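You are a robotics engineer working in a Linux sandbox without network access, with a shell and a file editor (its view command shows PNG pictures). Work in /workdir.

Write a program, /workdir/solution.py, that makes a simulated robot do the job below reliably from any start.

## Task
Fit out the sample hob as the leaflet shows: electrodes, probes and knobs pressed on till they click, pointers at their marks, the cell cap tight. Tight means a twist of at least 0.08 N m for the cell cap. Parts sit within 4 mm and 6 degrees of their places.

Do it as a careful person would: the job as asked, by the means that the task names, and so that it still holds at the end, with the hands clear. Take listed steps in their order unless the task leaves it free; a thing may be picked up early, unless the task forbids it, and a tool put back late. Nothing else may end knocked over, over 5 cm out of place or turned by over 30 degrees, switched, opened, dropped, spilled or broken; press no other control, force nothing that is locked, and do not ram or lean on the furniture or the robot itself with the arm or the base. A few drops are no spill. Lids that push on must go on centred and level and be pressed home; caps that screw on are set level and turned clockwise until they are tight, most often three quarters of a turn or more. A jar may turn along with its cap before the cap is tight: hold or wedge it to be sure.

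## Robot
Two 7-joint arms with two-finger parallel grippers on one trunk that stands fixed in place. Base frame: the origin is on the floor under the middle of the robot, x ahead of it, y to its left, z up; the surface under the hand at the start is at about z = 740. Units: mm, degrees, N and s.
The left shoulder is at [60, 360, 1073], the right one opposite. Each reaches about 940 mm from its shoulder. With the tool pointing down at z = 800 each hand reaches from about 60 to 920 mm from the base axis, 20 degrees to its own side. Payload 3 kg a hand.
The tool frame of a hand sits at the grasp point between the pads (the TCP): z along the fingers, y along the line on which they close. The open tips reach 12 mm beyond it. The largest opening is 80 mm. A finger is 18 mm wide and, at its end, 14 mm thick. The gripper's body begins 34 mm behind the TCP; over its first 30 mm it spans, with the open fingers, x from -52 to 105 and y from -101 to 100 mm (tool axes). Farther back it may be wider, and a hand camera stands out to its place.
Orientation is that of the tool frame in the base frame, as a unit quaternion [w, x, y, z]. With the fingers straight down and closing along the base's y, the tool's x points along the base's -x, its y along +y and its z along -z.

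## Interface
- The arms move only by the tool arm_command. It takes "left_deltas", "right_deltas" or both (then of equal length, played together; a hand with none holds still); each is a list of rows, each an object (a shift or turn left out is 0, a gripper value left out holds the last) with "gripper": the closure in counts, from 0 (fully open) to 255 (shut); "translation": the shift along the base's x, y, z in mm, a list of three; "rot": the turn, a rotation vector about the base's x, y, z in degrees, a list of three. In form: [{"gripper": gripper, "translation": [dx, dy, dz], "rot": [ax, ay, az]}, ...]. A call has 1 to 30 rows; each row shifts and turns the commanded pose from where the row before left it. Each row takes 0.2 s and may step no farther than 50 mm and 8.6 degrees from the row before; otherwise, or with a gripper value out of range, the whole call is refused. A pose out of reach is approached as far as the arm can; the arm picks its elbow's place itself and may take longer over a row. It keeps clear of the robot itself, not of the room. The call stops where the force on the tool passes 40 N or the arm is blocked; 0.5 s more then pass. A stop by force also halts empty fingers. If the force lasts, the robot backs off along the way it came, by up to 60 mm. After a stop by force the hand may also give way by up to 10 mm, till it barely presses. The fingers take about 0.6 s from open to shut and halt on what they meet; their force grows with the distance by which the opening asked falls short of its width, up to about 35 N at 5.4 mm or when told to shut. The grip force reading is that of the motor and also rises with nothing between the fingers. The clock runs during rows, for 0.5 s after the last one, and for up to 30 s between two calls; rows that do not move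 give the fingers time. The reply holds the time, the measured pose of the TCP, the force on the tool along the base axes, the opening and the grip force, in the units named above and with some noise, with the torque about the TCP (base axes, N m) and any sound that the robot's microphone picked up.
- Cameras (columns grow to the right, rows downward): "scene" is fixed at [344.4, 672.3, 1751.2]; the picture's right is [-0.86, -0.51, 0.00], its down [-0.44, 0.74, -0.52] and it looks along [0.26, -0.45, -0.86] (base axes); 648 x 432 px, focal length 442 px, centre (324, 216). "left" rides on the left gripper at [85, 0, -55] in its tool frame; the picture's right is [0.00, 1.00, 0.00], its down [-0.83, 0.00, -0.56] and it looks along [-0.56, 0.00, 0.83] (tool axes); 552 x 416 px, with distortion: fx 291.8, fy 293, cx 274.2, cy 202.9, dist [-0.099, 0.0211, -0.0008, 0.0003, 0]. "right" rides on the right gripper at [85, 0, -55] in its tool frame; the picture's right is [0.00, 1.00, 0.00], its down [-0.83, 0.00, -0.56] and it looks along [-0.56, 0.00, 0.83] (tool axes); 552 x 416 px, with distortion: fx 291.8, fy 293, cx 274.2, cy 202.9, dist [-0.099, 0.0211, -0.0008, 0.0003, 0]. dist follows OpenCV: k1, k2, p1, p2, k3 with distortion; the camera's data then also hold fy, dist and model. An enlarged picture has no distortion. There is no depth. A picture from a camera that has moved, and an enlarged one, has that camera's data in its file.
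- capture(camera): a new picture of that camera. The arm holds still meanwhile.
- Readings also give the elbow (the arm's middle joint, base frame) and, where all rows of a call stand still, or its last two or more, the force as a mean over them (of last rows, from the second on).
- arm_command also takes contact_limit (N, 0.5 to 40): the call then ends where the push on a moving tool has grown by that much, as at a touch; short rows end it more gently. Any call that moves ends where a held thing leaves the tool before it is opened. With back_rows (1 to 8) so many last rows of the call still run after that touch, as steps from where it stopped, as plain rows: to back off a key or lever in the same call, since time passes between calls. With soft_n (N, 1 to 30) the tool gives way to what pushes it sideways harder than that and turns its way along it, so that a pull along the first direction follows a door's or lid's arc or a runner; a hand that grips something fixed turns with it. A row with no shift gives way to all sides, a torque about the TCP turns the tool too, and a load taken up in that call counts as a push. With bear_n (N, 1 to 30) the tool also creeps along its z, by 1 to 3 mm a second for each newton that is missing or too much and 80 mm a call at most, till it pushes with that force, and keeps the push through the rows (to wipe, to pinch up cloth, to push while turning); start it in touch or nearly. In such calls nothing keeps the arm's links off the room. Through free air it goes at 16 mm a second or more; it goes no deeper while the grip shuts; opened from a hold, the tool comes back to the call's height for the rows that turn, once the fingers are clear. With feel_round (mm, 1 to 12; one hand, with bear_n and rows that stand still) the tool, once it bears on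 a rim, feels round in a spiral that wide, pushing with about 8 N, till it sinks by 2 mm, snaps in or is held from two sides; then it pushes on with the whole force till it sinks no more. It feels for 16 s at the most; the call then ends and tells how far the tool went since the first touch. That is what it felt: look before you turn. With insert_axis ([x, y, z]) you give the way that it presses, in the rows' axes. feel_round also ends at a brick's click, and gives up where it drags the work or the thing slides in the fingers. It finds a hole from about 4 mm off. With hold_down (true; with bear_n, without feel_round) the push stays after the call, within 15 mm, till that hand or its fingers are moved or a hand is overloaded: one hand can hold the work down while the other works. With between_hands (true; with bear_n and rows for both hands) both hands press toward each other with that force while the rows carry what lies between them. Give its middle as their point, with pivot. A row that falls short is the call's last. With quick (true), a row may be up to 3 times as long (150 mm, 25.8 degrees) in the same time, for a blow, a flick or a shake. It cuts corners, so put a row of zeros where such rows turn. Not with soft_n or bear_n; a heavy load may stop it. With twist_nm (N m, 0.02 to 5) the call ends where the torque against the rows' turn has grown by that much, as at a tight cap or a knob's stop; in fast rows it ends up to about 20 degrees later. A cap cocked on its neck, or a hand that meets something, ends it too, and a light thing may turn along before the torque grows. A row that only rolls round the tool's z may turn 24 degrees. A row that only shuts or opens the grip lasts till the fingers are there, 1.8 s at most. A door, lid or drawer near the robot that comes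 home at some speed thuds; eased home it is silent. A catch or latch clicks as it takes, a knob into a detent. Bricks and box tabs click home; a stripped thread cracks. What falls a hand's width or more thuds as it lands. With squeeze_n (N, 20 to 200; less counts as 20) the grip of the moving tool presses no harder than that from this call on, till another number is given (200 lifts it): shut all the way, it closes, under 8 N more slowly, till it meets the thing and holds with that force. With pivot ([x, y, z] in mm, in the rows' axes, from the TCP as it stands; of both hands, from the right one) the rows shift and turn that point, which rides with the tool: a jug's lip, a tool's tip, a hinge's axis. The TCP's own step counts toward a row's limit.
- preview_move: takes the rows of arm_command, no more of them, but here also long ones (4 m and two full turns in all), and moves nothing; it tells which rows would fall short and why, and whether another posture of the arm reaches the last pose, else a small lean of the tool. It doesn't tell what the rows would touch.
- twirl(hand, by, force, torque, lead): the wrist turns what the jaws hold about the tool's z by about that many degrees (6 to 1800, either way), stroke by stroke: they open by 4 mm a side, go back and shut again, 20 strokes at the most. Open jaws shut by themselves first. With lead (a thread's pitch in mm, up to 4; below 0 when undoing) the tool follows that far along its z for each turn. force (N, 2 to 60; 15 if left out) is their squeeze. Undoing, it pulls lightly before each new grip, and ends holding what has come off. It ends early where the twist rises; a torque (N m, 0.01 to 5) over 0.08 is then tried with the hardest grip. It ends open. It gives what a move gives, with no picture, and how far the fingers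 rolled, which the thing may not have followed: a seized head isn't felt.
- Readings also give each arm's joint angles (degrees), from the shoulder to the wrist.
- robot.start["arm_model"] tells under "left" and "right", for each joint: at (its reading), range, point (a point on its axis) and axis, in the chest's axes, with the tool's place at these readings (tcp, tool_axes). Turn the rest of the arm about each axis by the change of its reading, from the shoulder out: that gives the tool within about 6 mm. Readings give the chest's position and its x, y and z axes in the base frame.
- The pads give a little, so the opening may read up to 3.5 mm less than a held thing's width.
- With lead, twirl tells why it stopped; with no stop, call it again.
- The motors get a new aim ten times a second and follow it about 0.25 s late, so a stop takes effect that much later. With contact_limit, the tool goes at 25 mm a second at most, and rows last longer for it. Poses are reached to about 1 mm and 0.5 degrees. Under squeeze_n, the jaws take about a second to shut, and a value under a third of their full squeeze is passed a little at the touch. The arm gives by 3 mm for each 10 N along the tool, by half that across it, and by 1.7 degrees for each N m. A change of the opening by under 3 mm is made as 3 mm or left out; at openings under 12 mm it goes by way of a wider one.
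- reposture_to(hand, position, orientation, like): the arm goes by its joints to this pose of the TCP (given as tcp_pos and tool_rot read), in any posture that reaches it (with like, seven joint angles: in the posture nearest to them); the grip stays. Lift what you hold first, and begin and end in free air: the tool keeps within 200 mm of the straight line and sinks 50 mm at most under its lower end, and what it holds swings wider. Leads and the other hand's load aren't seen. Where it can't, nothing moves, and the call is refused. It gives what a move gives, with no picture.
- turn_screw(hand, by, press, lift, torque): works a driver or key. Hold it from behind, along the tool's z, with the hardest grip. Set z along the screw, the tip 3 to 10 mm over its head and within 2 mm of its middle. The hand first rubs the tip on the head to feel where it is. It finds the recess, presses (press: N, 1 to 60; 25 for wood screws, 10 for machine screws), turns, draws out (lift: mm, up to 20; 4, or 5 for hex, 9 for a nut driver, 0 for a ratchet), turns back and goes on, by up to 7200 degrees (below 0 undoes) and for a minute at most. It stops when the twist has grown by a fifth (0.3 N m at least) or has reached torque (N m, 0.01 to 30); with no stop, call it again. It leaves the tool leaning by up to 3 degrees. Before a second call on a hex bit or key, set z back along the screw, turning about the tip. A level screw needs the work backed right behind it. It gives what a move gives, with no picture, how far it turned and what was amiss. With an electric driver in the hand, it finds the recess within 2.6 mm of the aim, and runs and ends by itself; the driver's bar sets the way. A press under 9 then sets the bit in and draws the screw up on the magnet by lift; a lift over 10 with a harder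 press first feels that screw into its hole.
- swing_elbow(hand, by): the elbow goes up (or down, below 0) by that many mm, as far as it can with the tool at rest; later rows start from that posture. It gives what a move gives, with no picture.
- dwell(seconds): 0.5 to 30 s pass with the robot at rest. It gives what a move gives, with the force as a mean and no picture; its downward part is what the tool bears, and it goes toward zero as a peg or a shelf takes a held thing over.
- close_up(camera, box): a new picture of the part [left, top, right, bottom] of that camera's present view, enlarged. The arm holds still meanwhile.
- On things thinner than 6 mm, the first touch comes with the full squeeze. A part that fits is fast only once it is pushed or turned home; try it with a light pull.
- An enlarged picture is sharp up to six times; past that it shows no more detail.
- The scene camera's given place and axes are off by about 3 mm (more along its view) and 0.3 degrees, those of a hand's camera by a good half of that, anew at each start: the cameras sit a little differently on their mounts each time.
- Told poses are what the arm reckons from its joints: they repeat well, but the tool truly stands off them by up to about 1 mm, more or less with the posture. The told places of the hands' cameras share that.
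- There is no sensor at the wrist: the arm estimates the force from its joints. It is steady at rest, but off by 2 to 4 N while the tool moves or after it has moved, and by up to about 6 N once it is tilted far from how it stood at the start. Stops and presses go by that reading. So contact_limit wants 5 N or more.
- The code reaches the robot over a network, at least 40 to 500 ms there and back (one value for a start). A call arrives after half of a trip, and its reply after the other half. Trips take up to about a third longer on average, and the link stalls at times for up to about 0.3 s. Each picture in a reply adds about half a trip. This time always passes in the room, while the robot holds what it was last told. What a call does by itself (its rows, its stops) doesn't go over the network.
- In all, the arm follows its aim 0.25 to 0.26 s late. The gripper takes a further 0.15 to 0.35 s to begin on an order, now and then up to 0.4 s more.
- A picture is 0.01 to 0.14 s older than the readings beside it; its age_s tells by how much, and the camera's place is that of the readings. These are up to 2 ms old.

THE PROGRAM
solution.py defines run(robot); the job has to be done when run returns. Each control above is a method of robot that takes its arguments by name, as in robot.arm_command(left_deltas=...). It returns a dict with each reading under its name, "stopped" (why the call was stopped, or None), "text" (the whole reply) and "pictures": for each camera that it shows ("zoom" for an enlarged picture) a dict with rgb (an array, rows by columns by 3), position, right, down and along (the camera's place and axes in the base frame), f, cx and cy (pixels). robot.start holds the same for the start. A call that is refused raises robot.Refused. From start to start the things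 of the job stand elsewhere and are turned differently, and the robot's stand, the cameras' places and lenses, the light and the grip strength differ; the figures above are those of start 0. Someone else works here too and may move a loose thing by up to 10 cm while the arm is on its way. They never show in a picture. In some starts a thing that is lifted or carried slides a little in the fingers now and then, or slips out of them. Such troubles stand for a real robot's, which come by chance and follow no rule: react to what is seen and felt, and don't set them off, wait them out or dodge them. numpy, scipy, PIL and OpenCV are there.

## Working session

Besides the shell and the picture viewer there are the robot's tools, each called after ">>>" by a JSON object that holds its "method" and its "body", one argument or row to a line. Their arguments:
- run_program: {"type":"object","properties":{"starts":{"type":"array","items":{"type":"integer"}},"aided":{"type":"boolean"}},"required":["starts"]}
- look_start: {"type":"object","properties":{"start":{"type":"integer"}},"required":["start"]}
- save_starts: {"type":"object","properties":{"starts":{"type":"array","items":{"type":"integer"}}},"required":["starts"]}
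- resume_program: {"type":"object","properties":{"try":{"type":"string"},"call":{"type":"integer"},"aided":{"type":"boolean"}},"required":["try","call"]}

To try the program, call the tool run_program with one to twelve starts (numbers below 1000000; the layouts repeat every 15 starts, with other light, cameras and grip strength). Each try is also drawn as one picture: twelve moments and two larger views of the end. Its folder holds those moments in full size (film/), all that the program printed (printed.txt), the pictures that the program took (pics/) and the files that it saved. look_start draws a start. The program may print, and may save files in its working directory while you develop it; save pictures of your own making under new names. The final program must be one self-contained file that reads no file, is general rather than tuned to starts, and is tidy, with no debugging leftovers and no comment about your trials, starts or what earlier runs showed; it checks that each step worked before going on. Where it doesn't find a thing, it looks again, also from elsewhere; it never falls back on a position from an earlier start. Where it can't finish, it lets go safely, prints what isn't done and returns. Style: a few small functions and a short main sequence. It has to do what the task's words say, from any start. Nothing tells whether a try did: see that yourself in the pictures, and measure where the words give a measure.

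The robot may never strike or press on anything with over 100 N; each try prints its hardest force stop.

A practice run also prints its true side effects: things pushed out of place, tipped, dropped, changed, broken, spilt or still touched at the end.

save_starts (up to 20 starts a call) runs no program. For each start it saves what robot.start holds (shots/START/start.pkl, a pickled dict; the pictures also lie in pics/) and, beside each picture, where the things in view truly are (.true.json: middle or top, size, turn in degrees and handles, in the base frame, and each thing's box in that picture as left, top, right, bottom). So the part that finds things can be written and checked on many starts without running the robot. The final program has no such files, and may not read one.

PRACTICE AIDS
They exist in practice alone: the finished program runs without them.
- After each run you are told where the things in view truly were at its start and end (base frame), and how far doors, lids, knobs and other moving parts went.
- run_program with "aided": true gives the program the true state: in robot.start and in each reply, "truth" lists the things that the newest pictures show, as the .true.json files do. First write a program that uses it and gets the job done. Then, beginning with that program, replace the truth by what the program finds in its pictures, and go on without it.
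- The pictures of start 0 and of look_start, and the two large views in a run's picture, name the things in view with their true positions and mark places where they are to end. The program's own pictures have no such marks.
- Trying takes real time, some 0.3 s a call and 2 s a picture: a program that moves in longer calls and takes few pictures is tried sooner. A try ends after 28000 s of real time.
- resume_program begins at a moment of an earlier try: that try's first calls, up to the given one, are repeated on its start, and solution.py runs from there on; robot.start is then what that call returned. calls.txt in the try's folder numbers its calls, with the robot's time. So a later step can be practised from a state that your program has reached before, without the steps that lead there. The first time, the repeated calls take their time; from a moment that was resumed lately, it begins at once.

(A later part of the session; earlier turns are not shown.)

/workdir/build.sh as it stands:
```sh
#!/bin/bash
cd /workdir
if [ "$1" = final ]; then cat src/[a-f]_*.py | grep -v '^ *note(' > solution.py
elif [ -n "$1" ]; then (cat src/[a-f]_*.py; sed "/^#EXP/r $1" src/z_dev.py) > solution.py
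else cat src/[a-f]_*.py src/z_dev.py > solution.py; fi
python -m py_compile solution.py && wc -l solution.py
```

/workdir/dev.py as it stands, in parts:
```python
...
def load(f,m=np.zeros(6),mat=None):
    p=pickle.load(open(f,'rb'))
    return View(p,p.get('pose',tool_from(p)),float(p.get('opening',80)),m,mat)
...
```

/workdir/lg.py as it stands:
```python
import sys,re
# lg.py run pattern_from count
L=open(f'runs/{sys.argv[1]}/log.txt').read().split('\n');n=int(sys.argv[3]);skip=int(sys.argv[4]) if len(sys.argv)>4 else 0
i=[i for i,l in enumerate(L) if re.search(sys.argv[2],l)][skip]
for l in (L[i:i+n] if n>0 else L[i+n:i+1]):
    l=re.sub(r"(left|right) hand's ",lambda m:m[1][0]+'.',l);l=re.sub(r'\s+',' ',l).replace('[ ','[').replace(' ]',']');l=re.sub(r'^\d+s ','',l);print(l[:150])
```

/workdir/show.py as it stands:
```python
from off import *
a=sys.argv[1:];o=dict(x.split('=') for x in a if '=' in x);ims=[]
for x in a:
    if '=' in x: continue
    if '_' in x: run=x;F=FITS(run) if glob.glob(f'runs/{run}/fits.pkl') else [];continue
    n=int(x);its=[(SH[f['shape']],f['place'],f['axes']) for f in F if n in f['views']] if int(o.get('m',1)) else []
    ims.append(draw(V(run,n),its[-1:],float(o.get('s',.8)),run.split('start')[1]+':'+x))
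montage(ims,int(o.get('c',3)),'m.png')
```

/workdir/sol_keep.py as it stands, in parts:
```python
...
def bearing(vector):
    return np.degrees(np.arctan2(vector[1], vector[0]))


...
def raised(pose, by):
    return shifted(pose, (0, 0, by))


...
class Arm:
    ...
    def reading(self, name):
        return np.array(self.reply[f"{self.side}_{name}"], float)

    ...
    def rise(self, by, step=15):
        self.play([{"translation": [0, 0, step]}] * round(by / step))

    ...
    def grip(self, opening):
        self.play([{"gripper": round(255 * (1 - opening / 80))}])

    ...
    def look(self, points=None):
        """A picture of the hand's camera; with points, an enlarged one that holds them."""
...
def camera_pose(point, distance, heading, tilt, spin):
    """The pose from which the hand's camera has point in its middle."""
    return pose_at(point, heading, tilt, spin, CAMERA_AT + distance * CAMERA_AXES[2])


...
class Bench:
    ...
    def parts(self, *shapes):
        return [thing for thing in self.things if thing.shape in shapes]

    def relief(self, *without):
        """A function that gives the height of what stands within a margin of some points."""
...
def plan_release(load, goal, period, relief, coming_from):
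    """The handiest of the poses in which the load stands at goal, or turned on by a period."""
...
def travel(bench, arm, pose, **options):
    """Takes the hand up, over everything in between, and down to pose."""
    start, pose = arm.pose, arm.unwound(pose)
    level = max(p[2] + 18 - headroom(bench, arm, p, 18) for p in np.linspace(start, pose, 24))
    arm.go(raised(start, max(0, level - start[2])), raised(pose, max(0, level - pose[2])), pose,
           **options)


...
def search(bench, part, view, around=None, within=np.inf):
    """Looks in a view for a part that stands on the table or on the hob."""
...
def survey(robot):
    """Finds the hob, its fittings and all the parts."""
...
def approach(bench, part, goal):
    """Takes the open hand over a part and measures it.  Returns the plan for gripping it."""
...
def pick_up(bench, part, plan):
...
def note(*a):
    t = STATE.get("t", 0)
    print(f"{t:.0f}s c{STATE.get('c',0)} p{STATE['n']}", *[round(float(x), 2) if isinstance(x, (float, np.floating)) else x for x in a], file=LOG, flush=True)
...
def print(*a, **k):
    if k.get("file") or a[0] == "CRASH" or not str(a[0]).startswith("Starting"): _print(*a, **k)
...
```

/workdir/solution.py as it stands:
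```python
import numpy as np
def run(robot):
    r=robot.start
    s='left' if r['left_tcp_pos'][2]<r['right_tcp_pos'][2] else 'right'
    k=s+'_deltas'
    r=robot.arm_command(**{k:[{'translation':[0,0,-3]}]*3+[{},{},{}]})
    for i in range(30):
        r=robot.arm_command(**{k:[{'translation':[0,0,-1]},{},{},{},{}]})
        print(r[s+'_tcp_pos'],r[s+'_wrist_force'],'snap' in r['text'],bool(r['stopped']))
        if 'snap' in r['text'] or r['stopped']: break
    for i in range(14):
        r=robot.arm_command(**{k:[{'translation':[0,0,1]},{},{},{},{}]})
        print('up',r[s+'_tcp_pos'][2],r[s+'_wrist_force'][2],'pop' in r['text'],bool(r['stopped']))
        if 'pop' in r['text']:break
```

>>> {"method": "resume_program", "body": {
  "try": "019_start52",
  "call": 346
}}

```text
start 52: the program ran to its end; ended at 707 s after 36 calls; force stops 0; side effects: hob knob1 is still touched; picture: runs/022_start52/film.png
truly, at the start (base frame, mm): drip pan middle [615.0, 436.0, 747.0], turned -90.0 degrees; burner crown middle [850.0, 614.0, 753.0], turned -57.0 degrees; flame ring middle [707.0, 597.0, 746.0], turned -91.0 degrees; centre cap middle [608.0, 265.0, 748.0], turned -61.0 degrees; pan support middle [817.0, 440.0, 769.0], turned -89.0 degrees; knob seal middle [562.0, 569.0, 743.0], turned -95.0 degrees; drip pan middle [653.0, -255.0, 747.0], turned -87.0 degrees; burner crown middle [917.0, -399.0, 753.0], turned -64.0 degrees; flame ring middle [700.0, -421.0, 746.0], turned -104.0 degrees; centre cap middle [575.0, -76.0, 748.0], turned -99.0 degrees; pan support middle [835.0, -232.0, 769.0], turned -92.0 degrees; knob seal middle [582.0, -401.0, 743.0], turned -78.0 degrees; igniter cell middle [588.0, 100.0, 769.0],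 turned -90.0 degrees; burner electrode middle [588.0, 195.0, 767.0], turned -90.0 degrees; flame probe middle [588.0, 150.0, 767.0], turned -90.0 degrees; pointer knob middle [603.0, 325.0, 751.0], turned -79.0 degrees
truly, at the end (base frame, mm): drip pan middle [811.0, 222.0, 805.0], turned -94.0 degrees; burner crown middle [810.0, 222.0, 816.0], turned -58.0 degrees; flame ring middle [809.0, 223.0, 828.0], turned -119.0 degrees; centre cap middle [810.0, 223.0, 828.0], turned -61.0 degrees; pan support middle [811.0, 221.0, 827.0], turned -90.0 degrees; knob seal middle [685.0, 175.0, 801.0], turned -112.0 degrees; drip pan middle [809.0, -21.0, 805.0], turned -116.0 degrees; burner crown middle [810.0, -22.0, 816.0], turned -64.0 degrees; flame ring middle [810.0, -22.0, 828.0], turned -118.0 degrees; centre cap middle [811.0, -22.0, 828.0], turned -99.0 degrees; pan support middle [809.0, -22.0, 827.0], turned -90.0 degrees; knob seal middle [685.0, 24.0, 801.0], turned -76.0 degrees; igniter cell middle [685.0, 100.0, 797.0], turned 105.0 degrees; burner electrode middle [832.0, 222.0, 822.0], turned 90.0 degrees; flame probe middle [789.0, 222.0, 822.0], turned -91.0 degrees; pointer knob middle [603.0, 325.0, 751.0], turned -79.0 degrees
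[685.5, 25.0, 832.4] [-0.5, 1.8, 4.5] False False
[685.4, 25.0, 831.3] [-0.1, -0.2, 4.7] False False
[685.3, 25.1, 830.6] [-0.3, 0.3, 3.0] False False
[685.7, 24.8, 829.0] [0.4, 1.3, 2.1] False False
[685.7, 25.1, 828.4] [0.6, 0.8, 1.1] False False
[685.5, 25.1, 827.4] [-0.3, 1.2, 3.3] False False
[685.3, 25.0, 826.1] [-1.1, 0.8, 3.5] False False
[685.6, 25.1, 824.9] [0.0, 1.9, 3.5] False False
[685.6, 25.0, 824.1] [0.1, 1.5, 3.7] False False
[685.7, 25.1, 824.0] [0.4, 1.7, 6.3] False False
[685.6, 25.0, 824.0] [0.3, 1.6, 6.5] False False
[685.7, 25.1, 823.9] [-0.2, 1.3, 8.3] False False
[685.8, 25.3, 823.9] [-0.9, 0.9, 10.0] False False
[685.8, 25.2, 823.9] [-0.5, 2.1, 11.3] False False
[685.8, 25.2, 823.8] [-1.1, 1.7, 12.9] False False
[685.8, 25.3, 823.8] [-1.8, 1.3, 14.6] False False
[685.8, 25.3, 823.8] [-2.9, 0.8, 16.4] False False
[685.8, 25.4, 823.7] [-3.5, -0.2, 18.4] False False
[685.8, 25.5, 823.7] [-4.0, -0.7, 20.0] False False
[685.8, 25.5, 823.6] [-5.0, -1.5, 21.7] False False
[685.4, 25.2, 822.3] [-5.8, -1.3, 21.2] True False
up 822.3 19.1 False False
up 822.3 17.4 False False
up 822.3 15.8 False False
up 822.3 14.7 False False
up 822.3 13.1 False False
up 822.3 11.6 False False
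up 822.3 10.2 False False
up 822.3 6.7 False False
up 822.3 5.4 False False
up 822.3 3.7 False False
up 822.3 1.9 False False
up 822.3 -0.2 False False
up 822.3 -1.8 False False
up 822.3 -3.7 False False
```

```bash
cd /workdir && cp sol_keep.py solution.py; for f in runs/01[2-9]*/log.txt; do grep -a -A1 "left the tool" $f | grep -a "SETBACK" | sed "s/^/${f:5:12} /" | cut -c1-110; done; ls -d runs/01[2-9]* | wc -l; grep -ac thud runs/01[2-9]*/log.txt | grep -v ":0"; python lg.py 019_start56 "PLAN right hand's centre cap" 24
```

```text
37
runs/019_start56/log.txt:1
c161 p39 PLAN r.centre cap [616. -49.5 740.4] 14.67 [613.8 -48.9 758.8 165.1 33.8 -9.] 40
c165 p40 HELD r.centre cap [0. 1. 0.] [-0.1 -0.1 -0.1] 0.8 ray 0.06 open 27.1 27.2
c167 p40 ! heard: thud
c167 p40 ! stopped in row 5 (right hand): the held thing left the tool; the commanded pose is now the measured one
c167 p40 SETBACK r.centre cap stopped in row 5 (right hand): the held thing left the tool; the commanded pose is now the measured one
c168 p40 FELL r.centre cap [667.3 -43.1 860.7]
c176 p43 LOST r.centre cap the r.centre cap isn't where it was
c180 p45 LOC r.centre cap [0.9 -0.9 -0.] 0.53
c180 p45 PLAN r.centre cap [579.4 -92.1 740.4] 19.25 [578.4 -91.5 757.8 150.1 13. -7.5] 40
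c184 p46 HELD r.centre cap [-0.4 1.6 -0.6] [-3.5 -3.3 -1.1] 0.56 ray 0.58 open 27.2 27.1
c187 p47 HELD r.centre cap [0.1 0.1 0.1] [0.5 -0. 0.2] 0.51 ray 0.53 open 27.2 27.2
c189 p47 DOWN r.centre cap 13.66 entry 12.0 [0.3 0.4 13.7 -0.4 0.5 -0.3] [-0.4 -0.2 1.1]
c191 p48 HELD r.centre cap [0.2 -0.3 0.2] [-0.1 0.3 -0.1] 0.49 ray 0.94 open 27.2 27.6
c193 p48 DOWN r.centre cap 13.39 entry 12.0 [0.3 0.5 13.4 -0.2 0. -0.] [-0.8 -1.1 2.4]
c195 p49 HELD r.centre cap [0.2 -0.3 -0.3] [3.3 3.5 1.] 0.66 ray 1.37 open 27.2 27.0
c197 p49 ! heard: pop
c197 p49 DOWN r.centre cap 13.16 entry 12.0 [0.6 -0.5 13.2 0.3 0.1 0.] [0.1 -1.8 1.6]
c198 p49 ! heard: snap
c199 p50 HELD r.centre cap [-0.4 -0.4 -0.5] [-0. -0.3 -0.] 0.57 ray 0.93 open 27.2 27.1
c201 p50 DOWN r.centre cap 13.32 entry 12.0 [1. 0.6 13.3 -0.1 0.1 0.] [-1.2 0.1 1.5]
c205 p51 SEAT r.centre cap [0.4 0.8 0.] 0.33 [-2.2 1. -0.6] 8.83 0.39 0
c208 p52 LOC l.drip pan [3.1 2.6 0.] 0.81
c208 p52 PLAN l.drip pan [643.9 436.2 740.] 3.0 [609.5 495.6 757. -149.9 0. 0.] 19
c212 p53 HELD l.drip pan [-4.2 -0.6 -0.5] [-0.2 0.2 -0.] 0.77 ray -2.21 open 2.5 26.9sed: -e expression #1, char 18: unknown option to 's'
sed: -e expression #1, char 18: unknown option to 's'
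sed: -e expression #1, char 16: unknown option to 's'
sed: -e expression #1, char 18: unknown option to 's'
sed: -e expression #1, char 18: unknown option to 's'
sed: -e expression #1, char 16: unknown option to 's'
sed: -e expression #1, char 16: unknown option to 's'
sed: -e expression #1, char 16: unknown option to 's'
sed: -e expression #1, char 16: unknown option to 's'
sed: -e expression #1, char 18: unknown option to 's'
sed: -e expression #1, char 18: unknown option to 's'
sed: -e expression #1, char 16: unknown option to 's'
sed: -e expression #1, char 16: unknown option to 's'
sed: -e expression #1, char 16: unknown option to 's'
sed: -e expression #1, char 16: unknown option to 's'
sed: -e expression #1, char 16: unknown option to 's'
sed: -e expression #1, char 16: unknown option to 's'
sed: -e expression #1, char 16: unknown option to 's'
sed: -e expression #1, char 16: unknown option to 's'
sed: -e expression #1, char 18: unknown option to 's'
sed: -e expression #1, char 18: unknown option to 's'
sed: -e expression #1, char 18: unknown option to 's'
sed: -e expression #1, char 18: unknown option to 's'
sed: -e expression #1, char 18: unknown option to 's'
sed: -e expression #1, char 18: unknown option to 's'
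sed: -e expression #1, char 18: unknown option to 's'
sed: -e expression #1, char 18: unknown option to 's'
sed: -e expression #1, char 18: unknown option to 's'
sed: -e expression #1, char 18: unknown option to 's'
sed: -e expression #1, char 18: unknown option to 's'
sed: -e expression #1, char 18: unknown option to 's'
sed: -e expression #1, char 18: unknown option to 's'
sed: -e expression #1, char 18: unknown option to 's'
sed: -e expression #1, char 18: unknown option to 's'
sed: -e expression #1, char 18: unknown option to 's'
sed: -e expression #1, char 18: unknown option to 's'
sed: -e expression #1, char 18: unknown option to 's'
```

```bash
cd /workdir && grep -a "SETBACK.*left the tool" runs/0*/log.txt | cut -c6-120; grep -a "FELL" runs/0*/log.txt | cut -c6-110; python show.py 019_start56 41 42 43 45 46 51 c=3 s=.8
```

```text
014_start3/log.txt:373s c236 p58 SETBACK pan support (right hand) stopped in row 10 (right hand): the held thing le
016_start0/log.txt:500s c278 p74 SETBACK pan support (right hand) stopped in row 2 (right hand): the held thing lef
016_start0/log.txt:651s c328 p86 SETBACK knob seal (left hand) stopped in row 2 (left hand): the held thing left th
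016_start0/log.txt:666s c339 p89 SETBACK knob seal (right hand) stopped in row 1 (right hand): the held thing left 
016_start13/log.txt:416s c261 p69 SETBACK flame ring (right hand) stopped in row 1 (right hand): the held thing lef
016_start13/log.txt:656s c376 p98 SETBACK knob seal (right hand) stopped in row 2 (right hand): the held thing left
016_start2/log.txt:731s c367 p97 SETBACK knob seal (right hand) stopped in row 15 (right hand): the held thing left
019_start46/log.txt:359s c202 p51 SETBACK left hand's crown stopped in row 5 (left hand): the held thing left the t
019_start46/log.txt:508s c300 p78 SETBACK right hand's pan support stopped in row 2 (right hand): the held thing le
019_start50/log.txt:384s c231 p58 SETBACK left hand's flame ring stopped in row 4 (left hand): the held thing left 
019_start56/log.txt:328s c167 p40 SETBACK right hand's centre cap stopped in row 5 (right hand): the held thing lef
017_start33/log.txt:371s c204 p54 FELL right hand's flame probe [585.7  51.3 755.2]
017_start43/log.txt:794s c515 p128 FELL left hand's knob seal [683.4 176.1 819.7]
017_start44/log.txt:845s c427 p107 FELL right hand's knob seal [687.   26.3 816.8]
019_start46/log.txt:360s c203 p51 FELL left hand's crown [838.  535.8 860.8]
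019_start46/log.txt:509s c301 p78 FELL right hand's pan support [ 859.3 -228.6  761. ]
019_start50/log.txt:385s c232 p58 FELL left hand's flame ring [692.3 586.9 860.5]
019_start51/log.txt:586s c335 p83 FELL right hand's knob seal [686.2  25.5 798. ]
019_start56/log.txt:330s c168 p40 FELL right hand's centre cap [667.3 -43.1 860.7]
```

View /workdir/m.png

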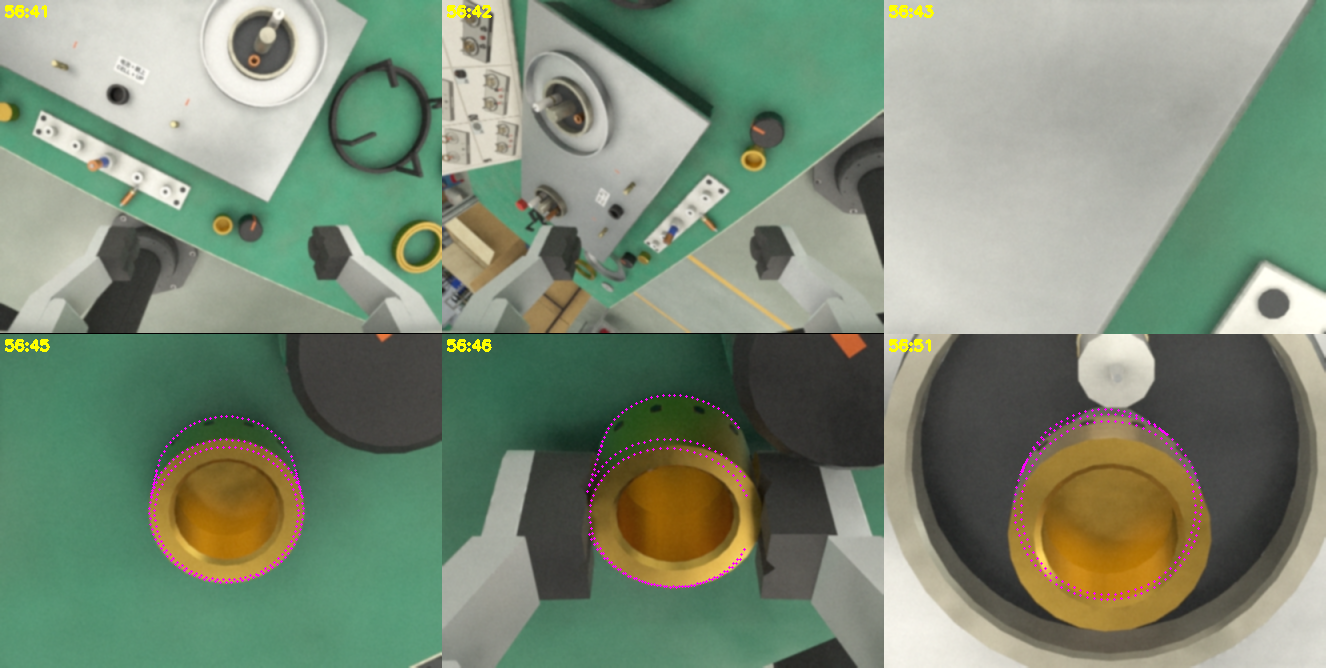

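```bash
cd /workdir && cat > t11.py <<'E'
import re,glob,numpy as np,collections,sys
np.set_printoptions(precision=2,suppress=True,linewidth=200)
D=collections.defaultdict(list)
for f in sorted(glob.glob(f'runs/{sys.argv[1]}*/log.txt')):
    for l in open(f):
        m=re.search(r"SEAT (\w+) hand's (.*?) \[(.*?)\] (\S+) \[(.*?)\] (\S+) (\S+) (\S+)",l)
        if m:
            a=np.array(m[3].split(),float);b=np.array(m[5].split(),float)
            D[m[2]].append([np.hypot(*a[:2]),float(m[4]),np.hypot(*b[:2]),b[2],float(m[6]),float(m[7]),abs(float(m[8]))])
print('xy q | xy z tilt q turn')
for k,v in D.items():
    v=np.array(v);s=np.sort(v,0);print(k[:8],len(v),'min',s[0],'2nd',s[1][[1,5]],'max',s[-1],'2nd',s[-2][[0,3,4]])
E
python t11.py 019 | sed 's/  */ /g'; grep -a "HELD.*\(knob \[\|cell cap\)" runs/019_start58/log.txt | cut -c1-80; grep -a "LOC.*\(cell \[\|electrode\)" runs/019_start58/log.txt | cut -c1-80
```

```text
xy q | xy z tilt q turn
flame pr 21 min [ 0.1 0.37 0.14 -0.4 0.27 0.52 0. ] 2nd [0.38 0.52] max [2. 0.65 2.42 0.8 2.71 0.69 0. ] 2nd [1.77 0.8 2.59]
electrod 22 min [0.2 0.51 0.14 0.5 0.15 0.53 0. ] 2nd [0.54 0.62] max [0.64 0.72 1. 1.2 0.85 0.76 0. ] 2nd [0.58 1.2 0.84]
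drip pan 22 min [0.36 0.61 0.36 0. 0.02 0.61 0. ] 2nd [0.62 0.61] max [1.92 0.69 2.02 0.3 0.29 0.69 0. ] 2nd [1.8 0.2 0.23]
centre c 22 min [ 0.14 0.33 0.14 -0.6 0.08 0.39 0. ] 2nd [0.73 0.76] max [0.9 0.88 2.42 0.5 8.83 0.89 0. ] 2nd [0.89 0.5 0.34]
crown 22 min [0.1 0.74 0.1 0.1 0.02 0.73 0. ] 2nd [0.74 0.75] max [1.26 0.95 1.26 0.6 0.28 0.95 0. ] 2nd [1.14 0.5 0.26]
flame ri 22 min [0. 0.7 0.1 0.2 0.06 0.7 0. ] 2nd [0.7 0.7] max [1.4 0.84 1.52 0.6 0.44 0.83 0. ] 2nd [1.26 0.6 0.4 ]
pan supp 22 min [ 0.1 0.47 0. -0. 0.12 0.53 0.01] 2nd [0.51 0.56] max [ 2.7 0.7 3.64 1.7 10.31 0.84 0.8 ] 2nd [ 2.19 1. 10.18]
cell 11 min [0.14 0.51 0.22 0.1 0.25 0.51 0. ] 2nd [0.51 0.54] max [1. 0.62 1.92 0.6 2.01 0.64 0. ] 2nd [0.71 0.6 1.12]
cell cap 22 min [ 0.1 0.65 0.14 -0.4 0.09 0.68 0. ] 2nd [0.66 0.7 ] max [0.85 0.74 0.82 0.3 0.85 0.79 0. ] 2nd [0.81 0.2 0.67]
knob sea 21 min [0.2 0.73 0.14 0.1 0.02 0.74 0. ] 2nd [0.73 0.75] max [1.28 0.82 1.22 0.4 0.41 0.83 0. ] 2nd [1.22 0.3 0.38]
knob 21 min [ 0. 0.73 0.1 -0.1 0.01 0.73 0.02] 2nd [0.73 0.73] max [1.1 0.83 0.92 0.3 0.34 0.83 2.01] 2nd [0.92 0.2 0.28]
346s c179 p45 HELD left hand's knob [-0.1  0.2 -0.2] [-0. -0.  0.] 0.85 ray 1.08
576s c313 p78 HELD left hand's cell cap [-0.2 -0.1 -0.3] [-0.5  0.3 -0.5] 0.86 r
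581s c316 p79 HELD left hand's cell cap [-0.   0.7 -0. ] [-0.1 -0.3 -0.1] 0.8 ra
741s c376 p94 HELD right hand's knob [-0.  -0.5 -0. ] [0. 0. 0.] 0.94 ray 0.27 o
746s c379 p95 HELD right hand's knob [-0.1 -0.4 -0.1] [ 0. -0.  0.] 0.92 ray 0.2
770s c393 p98 HELD left hand's knob [-0.3 -0.2 -0.4] [ 0.2  0.1 -0. ] 0.92 ray 0
774s c396 p99 HELD left hand's knob [-0.4 -0.  -0.4] [-0.  -0.2 -0. ] 0.93 ray 0
68s c32 p12 LOC left hand's cell [-2.5 -1.5 -0. ] 0.59
151s c70 p20 LOC left hand's electrode [-1.9 -1.6 -0. ] 0.74
221s c102 p26 LOC right hand's electrode [-1.7 -1.7  0. ] 0.76
544s c295 p74 LOC left hand's cell [ 0.4  0.9 -0. ] 0.68
```

```bash
cd /workdir && cat > x_drop.py <<'E'
def run(robot):
    bench = survey(robot)
    rng = np.random.default_rng(int(abs(bench.arms[1].reading("tcp_pos")[1]) * 10 + bench.parts(KNOB)[0].place[0] * 10))
    names = {'flame probe':'flame probe','electrode':'burner electrode','centre cap':'centre cap','drip pan':'drip pan','crown':'burner crown','flame ring':'flame ring','pan support':'pan support','cell':'igniter cell','cell cap':'cell cap','knob seal':'knob seal','knob':'pointer knob'}
    order = [p for s in (KNOB, CENTRE_CAP, PROBE, ELECTRODE, CELL, SEAL, RING) for p in bench.parts(s)]
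    for part in sorted(order, key=lambda p: p.arm.side):
        arm = part.arm
        try:
            pick_up(bench, part, approach(bench, part, part.seat))
            plan = plan_release(arm.load, part.seat, part.shape.period, bench.relief(part), arm.pose)
            play, k = arm.play, int(rng.integers(0, 5))
            def cut(rows, **g):
                rows = rows[:k + 3]; rows[k]["gripper"] = round(255 * (1 - (arm.opening + 14) / 80)); return play(rows, **g)
            arm.play = cut
            try: travel(bench, arm, raised(plan.pose, 55))
            except Setback as e: note("cut", e)
            arm.play = play
            place = arm.load.at(arm.pose).place; arm.load = None
            arm.rise(45)
            spot = np.r_[(place[:2] + part.place[:2]) / 2, 750]
            travel(bench, arm, camera_pose(spot, 330, bearing(spot - arm.shoulder), 30, 180), rest=2, opening=80)
            arm.look()
            T = [t for t in STATE["reply"]["truth"] if t["name"] == names[part.shape.name]]
            t = min(T, key=lambda t: np.linalg.norm(t["centre"] - spot)) if T else None
            note("DROP", part, k, part.place, place, t and (t["centre"], t["tilt"]))
            if t and t["centre"][2] > 700:
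                c = np.array(t["centre"]); part.place = c - [0, 0, part.shape.height / 2]
                for spin, tilt in ((180, 25), (90, 15)):
                    travel(bench, arm, camera_pose(c, 200, bearing(c - arm.shoulder), tilt, -arm.sign * spin), rest=2)
                    arm.look(c + 50 * np.vstack([np.eye(3), -np.eye(3)]))
        except Setback as e:
            note("SETBACK", part, e); arm.load = None; arm.grip(60); arm.rise(45)
E
./build.sh x_drop.py
```

```text
1312 solution.py
```

>>> {"method": "run_program", "body": {
  "starts": [45,47,48,49],
  "aided": true
}}

```text
start 45: the program ran to its end; ended at 195 s after 124 calls; force stops 0; side effects: hob ring0 is still touched; picture: runs/023_start45/film.png
truly, at the start (base frame, mm): drip pan middle [618.0, 442.0, 747.0], turned -95.0 degrees; burner crown middle [826.0, 608.0, 753.0], turned -99.0 degrees; flame ring middle [700.0, 588.0, 746.0], turned -80.0 degrees; centre cap middle [567.0, 276.0, 748.0], turned -73.0 degrees; pan support middle [821.0, 422.0, 769.0], turned -89.0 degrees; knob seal middle [577.0, 566.0, 743.0], turned -80.0 degrees; drip pan middle [619.0, -252.0, 747.0], turned -89.0 degrees; burner crown middle [820.0, -385.0, 753.0], turned -118.0 degrees; flame ring middle [688.0, -418.0, 746.0], turned -102.0 degrees; centre cap middle [583.0, -77.0, 748.0], turned -71.0 degrees; pan support middle [866.0, -225.0, 769.0], turned -86.0 degrees; knob seal middle [590.0, -390.0, 743.0], turned -106.0 degrees; igniter cell middle [588.0, 100.0, 769.0], turned -90.0 degrees; burner electrode middle [588.0, 195.0, 767.0], turned -90.0 degrees; flame probe middle [588.0, 150.0, 767.0], turned -90.0 degrees; pointer knob middle [588.0, 328.0,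 751.0], turned -90.0 degrees
truly, at the end (base frame, mm): drip pan middle [618.0, 442.0, 747.0], turned -95.0 degrees; burner crown middle [826.0, 608.0, 753.0], turned -99.0 degrees; flame ring middle [699.0, 587.0, 765.0], turned -82.0 degrees; centre cap middle [571.0, 275.0, 748.0], turned -73.0 degrees; pan support middle [821.0, 422.0, 769.0], turned -89.0 degrees; knob seal middle [591.0, 509.0, 755.0], turned -93.0 degrees; drip pan middle [619.0, -252.0, 747.0], turned -89.0 degrees; burner crown middle [820.0, -385.0, 753.0], turned -118.0 degrees; flame ring middle [688.0, -418.0, 746.0], turned -102.0 degrees; centre cap middle [583.0, -77.0, 748.0], turned -71.0 degrees; pan support middle [866.0, -225.0, 769.0], turned -86.0 degrees; knob seal middle [590.0, -390.0, 743.0], turned -106.0 degrees; flame probe middle [567.0, 180.0, 749.0], turned -180.0 degrees; pointer knob middle [620.0, 276.0, 751.0], turned -90.0 degrees; pointer knob middle [576.0, -131.0, 751.0], turned -80.0 degrees; cell cap middle [944.0, 345.0, 753.0], turned -97.0 degrees
CRASH

start 47: the program ran to its end; ended at 306 s after 190 calls; force stops 0; side effects: hob probe0 on the floor; hob probe1 on the floor; picture: runs/023_start47/film.png
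truly, at the start (base frame, mm): drip pan middle [641.0, 436.0, 747.0], turned -86.0 degrees; burner crown middle [865.0, 623.0, 753.0], turned -120.0 degrees; flame ring middle [702.0, 585.0, 746.0], turned -76.0 degrees; centre cap middle [597.0, 275.0, 748.0], turned -122.0 degrees; pan support middle [830.0, 422.0, 769.0], turned -88.0 degrees; knob seal middle [568.0, 552.0, 743.0], turned -82.0 degrees; drip pan middle [648.0, -247.0, 747.0], turned -81.0 degrees; burner crown middle [872.0, -410.0, 753.0], turned -103.0 degrees; flame ring middle [708.0, -410.0, 746.0], turned -92.0 degrees; centre cap middle [561.0, -73.0, 748.0], turned -69.0 degrees; pan support middle [844.0, -233.0, 769.0], turned -96.0 degrees; knob seal middle [597.0, -373.0, 743.0], turned -53.0 degrees; igniter cell middle [588.0, 100.0, 769.0], turned -90.0 degrees; burner electrode middle [588.0, 195.0, 767.0], turned -90.0 degrees; flame probe middle [588.0, 150.0, 767.0], turned -90.0 degrees; pointer knob middle [588.0, 328.0, 751.0], turned -90.0 degrees
truly, at the end (base frame, mm): drip pan middle [641.0, 436.0, 747.0], turned -86.0 degrees; burner crown middle [865.0, 623.0, 753.0], turned -120.0 degrees; flame ring middle [702.0, 585.0, 746.0], turned -76.0 degrees; centre cap middle [724.0, 244.0, 806.0], turned -122.0 degrees; pan support middle [830.0, 422.0, 769.0], turned -88.0 degrees; knob seal middle [608.0, 425.0, 746.0], turned -83.0 degrees; drip pan middle [648.0, -247.0, 747.0], turned -81.0 degrees; burner crown middle [872.0, -410.0, 753.0], turned -103.0 degrees; flame ring middle [718.0, -410.0, 746.0], turned -93.0 degrees; centre cap middle [631.0, -64.0, 748.0], turned -56.0 degrees; pan support middle [844.0, -233.0, 769.0], turned -96.0 degrees;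 knob seal middle [621.0, -270.0, 746.0], turned -54.0 degrees; igniter cell middle [603.0, 85.0, 751.0], turned 106.0 degrees; burner electrode middle [629.0, 191.0, 749.0], turned -94.0 degrees; pointer knob middle [627.0, 160.0, 758.0], turned -180.0 degrees; pointer knob middle [567.0, -131.0, 751.0], turned -96.0 degrees

start 48: the program ran to its end; ended at 319 s after 208 calls; force stops 0; side effects: none; picture: runs/023_start48/film.png
truly, at the start (base frame, mm): drip pan middle [623.0, 443.0, 747.0], turned -100.0 degrees; burner crown middle [902.0, 621.0, 753.0], turned -60.0 degrees; flame ring middle [689.0, 623.0, 746.0], turned -82.0 degrees; centre cap middle [599.0, 277.0, 748.0], turned -100.0 degrees; pan support middle [821.0, 427.0, 769.0], turned -89.0 degrees; knob seal middle [569.0, 588.0, 743.0], turned -78.0 degrees; drip pan middle [624.0, -245.0, 747.0], turned -100.0 degrees; burner crown middle [874.0, -424.0, 753.0], turned -78.0 degrees; flame ring middle [704.0, -410.0, 746.0], turned -109.0 degrees; centre cap middle [602.0, -60.0, 748.0], turned -72.0 degrees; pan support middle [845.0, -232.0, 769.0], turned -91.0 degrees; knob seal middle [587.0, -375.0, 743.0], turned -54.0 degrees; igniter cell middle [588.0, 100.0, 769.0], turned -90.0 degrees; burner electrode middle [588.0, 195.0, 767.0], turned -90.0 degrees; flame probe middle [588.0, 150.0, 767.0], turned -90.0 degrees; pointer knob middle [595.0, 328.0, 751.0], turned -90.0 degrees
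truly, at the end (base frame, mm): drip pan middle [623.0, 443.0, 747.0], turned -100.0 degrees; burner crown middle [902.0, 621.0, 753.0], turned -60.0 degrees; flame ring middle [689.0, 623.0, 746.0], turned -82.0 degrees; centre cap middle [675.0, 258.0, 806.0], turned -100.0 degrees; pan support middle [821.0, 427.0, 769.0], turned -89.0 degrees; knob seal middle [570.0, 589.0, 743.0], turned -78.0 degrees; drip pan middle [624.0, -246.0, 747.0], turned -100.0 degrees; burner crown middle [875.0, -424.0, 753.0], turned -79.0 degrees; flame ring middle [795.0, -420.0, 757.0], turned -110.0 degrees; centre cap middle [604.0, -60.0, 748.0], turned -73.0 degrees; pan support middle [845.0, -232.0, 769.0], turned -91.0 degrees; knob seal middle [603.0, -295.0, 753.0], turned -29.0 degrees; burner electrode middle [588.0, 195.0, 767.0], turned -90.0 degrees; flame probe middle [637.0, 142.0, 746.0], turned 143.0 degrees; pointer knob middle [612.0, 243.0, 751.0], turned -97.0 degrees

start 49: the program ran to its end; ended at 319 s after 200 calls; force stops 0; side effects: hob ring1 is still touched; picture: runs/023_start49/film.png
truly, at the start (base frame, mm): drip pan middle [614.0, 432.0, 747.0], turned -92.0 degrees; burner crown middle [861.0, 616.0, 753.0], turned -66.0 degrees; flame ring middle [702.0, 589.0, 746.0], turned -99.0 degrees; centre cap middle [562.0, 260.0, 748.0], turned -69.0 degrees; pan support middle [818.0, 436.0, 769.0], turned -92.0 degrees; knob seal middle [593.0, 611.0, 743.0], turned -121.0 degrees; drip pan middle [651.0, -247.0, 747.0], turned -98.0 degrees; burner crown middle [832.0, -393.0, 753.0], turned -83.0 degrees; flame ring middle [706.0, -417.0, 746.0], turned -79.0 degrees; centre cap middle [564.0, -58.0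, 748.0], turned -82.0 degrees; pan support middle [846.0, -237.0, 769.0], turned -84.0 degrees; knob seal middle [586.0, -409.0, 743.0], turned -84.0 degrees; igniter cell middle [588.0, 100.0, 769.0], turned -90.0 degrees; burner electrode middle [588.0, 195.0, 767.0], turned -90.0 degrees; flame probe middle [588.0, 150.0, 767.0], turned -90.0 degrees; pointer knob middle [593.0, 316.0, 751.0], turned -99.0 degrees
truly, at the end (base frame, mm): drip pan middle [614.0, 432.0, 747.0], turned -92.0 degrees; burner crown middle [861.0, 616.0, 753.0], turned -66.0 degrees; flame ring middle [702.0, 589.0, 746.0], turned -99.0 degrees; centre cap middle [585.0, 256.0, 748.0], turned -69.0 degrees; pan support middle [818.0, 436.0, 769.0], turned -92.0 degrees; knob seal middle [604.0, 572.0, 743.0], turned -118.0 degrees; drip pan middle [651.0, -247.0, 747.0], turned -98.0 degrees; burner crown middle [832.0, -393.0, 753.0], turned -83.0 degrees; flame ring middle [704.0, -417.0, 766.0], turned -80.0 degrees; pan support middle [846.0, -237.0, 769.0], turned -84.0 degrees; knob seal middle [586.0, -410.0, 743.0], turned -83.0 degrees; burner electrode middle [627.0, 191.0, 746.0], turned -117.0 degrees; pointer knob middle [661.0, 211.0, 809.0], turned -92.0 degrees; pointer knob middle [629.0, -70.0, 751.0], turned -98.0 degrees; cell cap middle [949.0, 387.0, 753.0], turned -98.0 degrees
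CRASH
```

```bash
cd /workdir && grep -a "DROP\|SETBACK\|cut\|Error\|Setback" runs/023*/log.txt | sed 's/runs.023_start//;s/.log.txt:[0-9]*s c[0-9]*//;s/  */ /g;s/ hand.s//;s/DROP//' | cut -c1-135
```

```text
45 p14  left knob 2 [587.7 328.7 740. ] [647. 237.4 851.1] ([620.0, 276.0, 751.0], 0)
45 p19  left centre cap 0 [566.5 276.5 740. ] [606.2 267.2 854. ] ([571.0, 275.0, 748.0], 0)
45 p23  left flame probe 1 [587.7 151. 746. ] [627.5 164.8 850.8] ([567.0, 180.0, 749.0], 106)
45 p27  left electrode 4 [587.9 195.8 746. ] [790.6 218.4 854.9] ([726.0, 203.0, 804.0], 91)
45 p31  left cell 1 [587.7 100.5 744. ] [652.6 100. 829.2] ([595.0, 98.0, 785.0], 0)
45 p36  left knob seal 2 [576.2 566.2 740. ] [611.2 437.2 846.4] ([591.0, 509.0, 755.0], 40)
45/log.txt: File "solution.py", line 1283, in cut
45/log.txt:IndexError: list index out of range
47 p14  left knob 3 [587.1 328.8 740. ] [665.2 206.4 855.1] ([627.0, 160.0, 758.0], 90)
47 p19  left centre cap 4 [596.9 275.6 740. ] [808.9 222.6 873.4] ([724.0, 244.0, 806.0], 0)
47 p23  left flame probe 0 [588.1 150.7 746. ] [628.2 165. 851.3] ([964.0, -183.0, 6.0], 91)
47 p25  left electrode 1 [588. 195.8 746. ] [668.9 204.6 851.6] ([629.0, 191.0, 749.0], 76)
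47 p29  left cell 1 [588. 101.1 744. ] [652. 100.5 827.6] ([603.0, 85.0, 751.0], 90)
47 p34  left knob seal 4 [567.3 553.7 740. ] [633.6 344.2 844.4] ([608.0, 425.0, 746.0], 8)
47 p36 SETBACK left flame ring no room or reach for gripping the left hand's flame ring
47 p39  right knob 1 [ 563.2 -126.5 740. ] [612.9 -66.1 846.4] ([627.0, 160.0, 758.0], 90)
47 p44  right centre cap 2 [563. -73.4 740. ] [687.1 -46.9 862.5] ([631.0, -64.0, 748.0], 0)
47 p48  right flame probe 1 [589.6 49.3 746. ] [628.4 36.2 850.6] None
47 p49 SETBACK right electrode can't find the right hand's electrode
47 p52  right knob seal 2 [ 598.7 -372.9 740. ] [ 625.3 -253.6 841. ] ([621.0, -270.0, 746.0], 0)
47 p57  right flame ring 0 [ 709.5 -410.3 740. ] [ 792. -409.7 800.2] ([718.0, -410.0, 746.0], 0)
48 p14  left knob 2 [594.3 327.5 740. ] [662.6 213.8 854.7] ([612.0, 243.0, 751.0], 180)
48 p19  left centre cap 3 [599.1 276. 740. ] [768.1 232.7 870.3] ([675.0, 258.0, 806.0], 0)
48 p23  left flame probe 3 [587.4 149.2 746. ] [667.2 177.2 852.1] ([637.0, 143.0, 746.0], 91)
48 p27  left electrode 0 [587.8 194.2 746. ] [628.7 198.7 851.3] ([588.0, 195.0, 767.0], 0)
48 p31  left cell 3 [587.4 99. 744. ] [684. 99.6 826.6] ([658.0, 100.0, 823.0], 0)
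48 p36  left knob seal 0 [569.1 587.3 740. ] [580.2 546.7 839. ] ([570.0, 589.0, 743.0], 0)
48 p38 SETBACK left flame ring no room or reach for gripping the left hand's flame ring
48 p41  right knob 3 [ 609.1 -124. 740. ] [685.1 23.3 858.1] ([612.0, 243.0, 751.0], 180)
48 p46  right centre cap 0 [601.7 -61.4 740. ] [643.2 -53.9 853.6] ([604.0, -60.0, 748.0], 0)
48 p50  right flame probe 3 [587.6 47.7 746. ] [747.6 -10. 852.6] ([637.0, 143.0, 746.0], 91)
48 p54  right electrode 4 [588. 2.8 746. ] [790.9 -19.8 851.7] ([764.0, -39.0, 803.0], 91)
48 p59  right knob seal 3 [ 586.8 -377. 740. ] [ 625.6 -218.9 842.3] ([603.0, -295.0, 753.0], 24)
48 p64  right flame ring 1 [ 702.9 -412.2 740. ] [ 829. -423.2 807.3] ([795.0, -420.0, 757.0], 14)
49 p14  left knob 4 [593.2 315.7 740. ] [685.3 174.5 860.1] ([661.0, 211.0, 809.0], 0)
49 p19  left centre cap 1 [561.7 259.3 740. ] [644.1 246.7 858.8] ([585.0, 256.0, 748.0], 0)
49 p23  left flame probe 3 [587.6 149.5 746. ] [667.8 178.3 852.1] ([630.0, 166.0, 745.0], 91)
49 p27  left electrode 2 [587.8 194.6 746. ] [631. 198.7 850.6] ([627.0, 191.0, 746.0], 91)
49 p31  left cell 3 [587.9 99.2 744. ] [684.6 99.6 827.3] ([600.0, 122.0, 751.0], 90)
49 p36  left knob seal 1 [593.6 610.7 740. ] [611.3 524.1 841.6] ([604.0, 572.0, 743.0], 0)
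49 p38 SETBACK left flame ring no room or reach for gripping the left hand's flame ring
49 p41  right knob 3 [ 590. -132.3 740. ] [664.3 -6.9 854.6] ([661.0, 211.0, 809.0], 0)
49 p46  right centre cap 2 [563.3 -58.9 740. ] [685.1 -41.1 863.8] ([623.0, 49.0, 748.0], 180)
49 p50  right flame probe 1 [586.6 49.4 746. ] [635.6 32. 851.1] ([630.0, 166.0, 745.0], 91)
49 p54  right electrode 1 [586.6 4.3 746. ] [667.3 -5.2 852.1] ([627.0, 191.0, 746.0], 91)
49 p59  right knob seal 1 [ 585.2 -409.3 740. ] [ 603.4 -324.2 841.2] ([586.0, -410.0, 743.0], 0)
49/log.txt: File "solution.py", line 1283, in cut
49/log.txt:IndexError: list index out of range
```

```bash
cd /workdir && python show.py 023_start45 24 28 37 023_start47 15 26 30 35 023_start48 15 24 55 60 65 023_start49 28 32 47 48 c=4 s=.62 m=0
```

```text
(no output)
```

View /workdir/m.png

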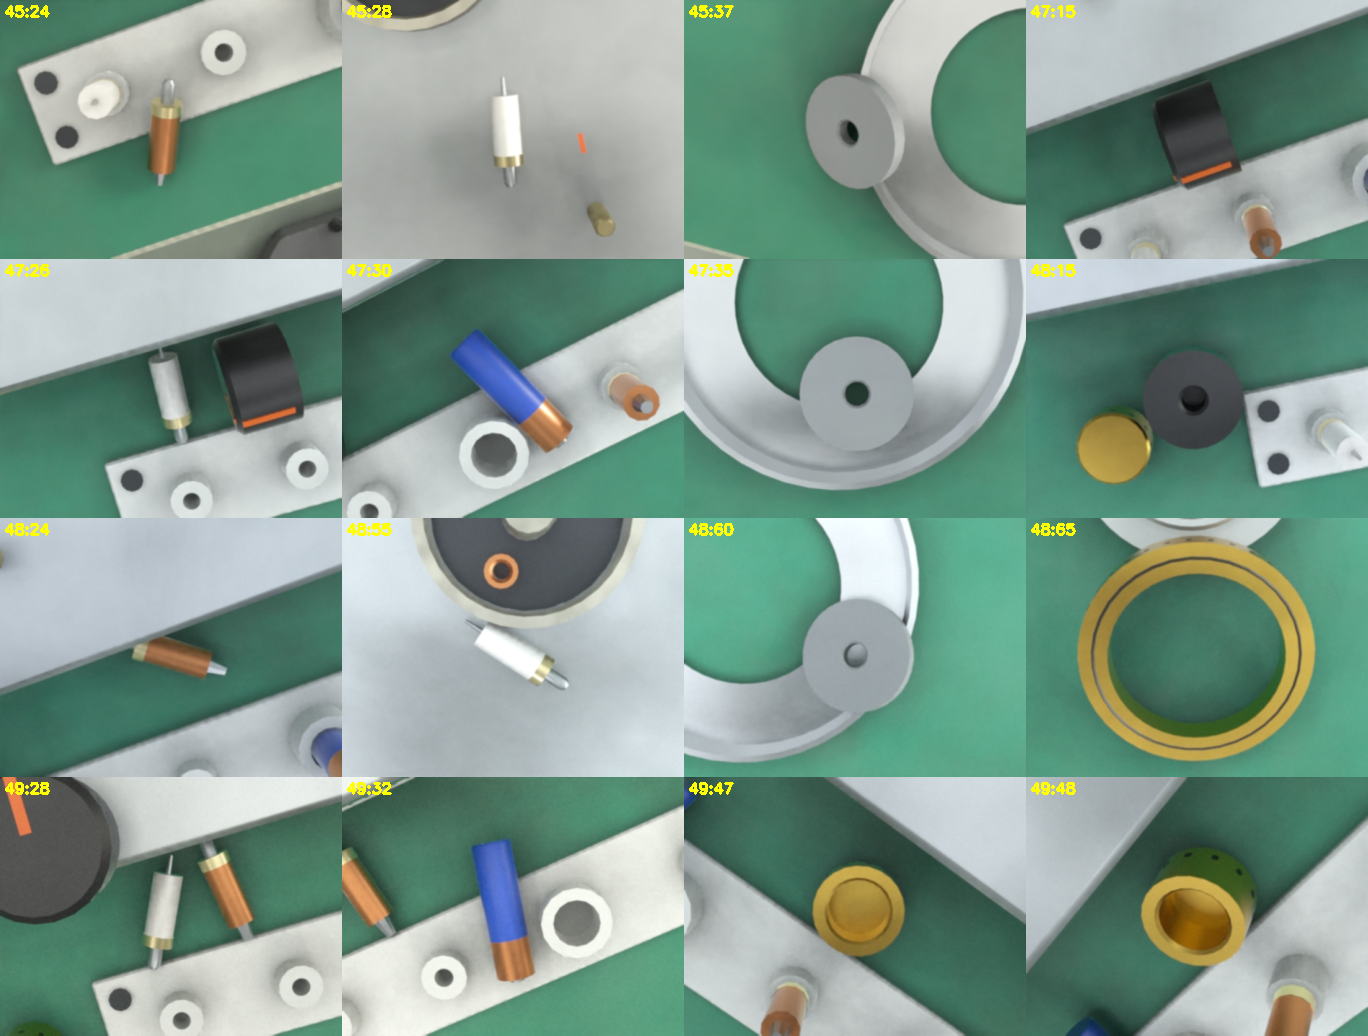

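```bash
cd /workdir && cat > t12.py <<'E'
import re,glob,numpy as np,sys
np.set_printoptions(precision=1,suppress=True,linewidth=200)
n=0
for f in sorted(glob.glob(f'runs/{sys.argv[1]}*/log.txt')):
    k=0
    for l in open(f):
        if ' PLAN ' in l:k=0
        m=re.search(r"p(\d+) HELD (\w+) hand's (.*?) \[(.*?)\] \[(.*?)\] (\S+)",l)
        if m and m[3] not in('flame probe','electrode','cell'):
            k+=1;a=np.array(m[4].split(),float);b=np.array(m[5].split(),float)
            if k==2:
                n+=1
                if np.hypot(a[0],a[2])>1.6 or np.linalg.norm(b)>2.5: print(f[14:16],m[1],m[2][0],m[3],a,b,m[6])
print(n)
E
python t12.py 019 | sed 's/  */ /g'; grep -a "DOWN.*cell -\?[0-9]" runs/019*/log.txt | awk '{printf "%s ",$8}'
```

```text
45 35 r drip pan [-0.9 0.8 1.5] [-1.6 -0.1 -0. ] 0.73
45 43 l drip pan [ 0.4 -0.1 6.8] [1. 0.3 0. ] 0.54
45 55 r crown [ 1.2 0.2 -1.2] [ 0. -0. 0.] 0.81
46 66 r flame ring [ 1.7 0.1 -0.7] [-0. -0.1 0. ] 0.89
47 35 r drip pan [ 2.2 1.4 -0.4] [-1.6 -0.6 -0. ] 0.65
48 34 r drip pan [0.8 1.4 1.4] [-2.3 -0.1 -0. ] 0.66
48 82 l cell cap [-1.9 0.6 -0.1] [-0.6 -0.9 -0.7] 0.74
50 31 r drip pan [-2.1 -0.2 2.3] [-1.8 -0. 0. ] 0.75
50 35 r centre cap [ 0.2 -0.1 0.2] [-3.2 4.2 -0.8] 0.85
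50 39 l drip pan [ 0. -0.1 2.2] [ 1.6 -0. -0. ] 0.64
50 51 r crown [ 1.6 0.1 -1.6] [ 0. -0. 0.] 0.83
50 68 l pan support [1.7 0.3 1.1] [-0. 1.3 0. ] 0.76
50 72 r pan support [5.3 0.1 5.1] [ 0. 5.9 -0. ] 0.72
52 31 r drip pan [-0.8 1.4 1.8] [-2.1 -0.1 0. ] 0.66
52 39 l drip pan [2.2 0.9 6.6] [-2.2 -0.3 -0. ] 0.65
52 59 l flame ring [0.2 1. 1.7] [-1. 0. -0.] 0.88
52 67 r pan support [ 3.9 -0.4 3.8] [-0.2 4.3 0. ] 0.71
53 42 l drip pan [ 1. -0.3 4.7] [ 1.1 -0.3 0. ] 0.57
53 70 r pan support [-4.3 -0.4 -0.3] [ 0.1 -2.8 0.1] 0.76
53 77 l cell cap [-1. -0.4 -0.7] [ 0.1 -2.8 0.2] 0.8
55 54 r crown [ 1.8 0.3 -1.4] [0.1 0. 0. ] 0.78
55 77 l cell cap [ 0.4 0.6 -1.2] [-1.4 -2.4 -1.4] 0.6
56 54 l drip pan [ 0.2 -0.3 1.9] [ 1.6 0.1 -0. ] 0.67
56 70 r flame ring [ 2.6 -0.1 0.4] [ 0. -0.2 -0. ] 0.87
56 78 l pan support [ 3.7 -0.1 3.7] [ 0.2 4.2 -0. ] 0.73
56 82 r pan support [2.8 0.6 2.4] [-0.3 2.3 0. ] 0.68
165
1.5 0.9 0.0 1.0 0.2 0.9 0.4 0.3 -0.2 0.4 0.1 0.0 -0.2 0.9 -0.0 0.5 0.1 0.1 1.0 -0.3 -0.1 0.7 
```

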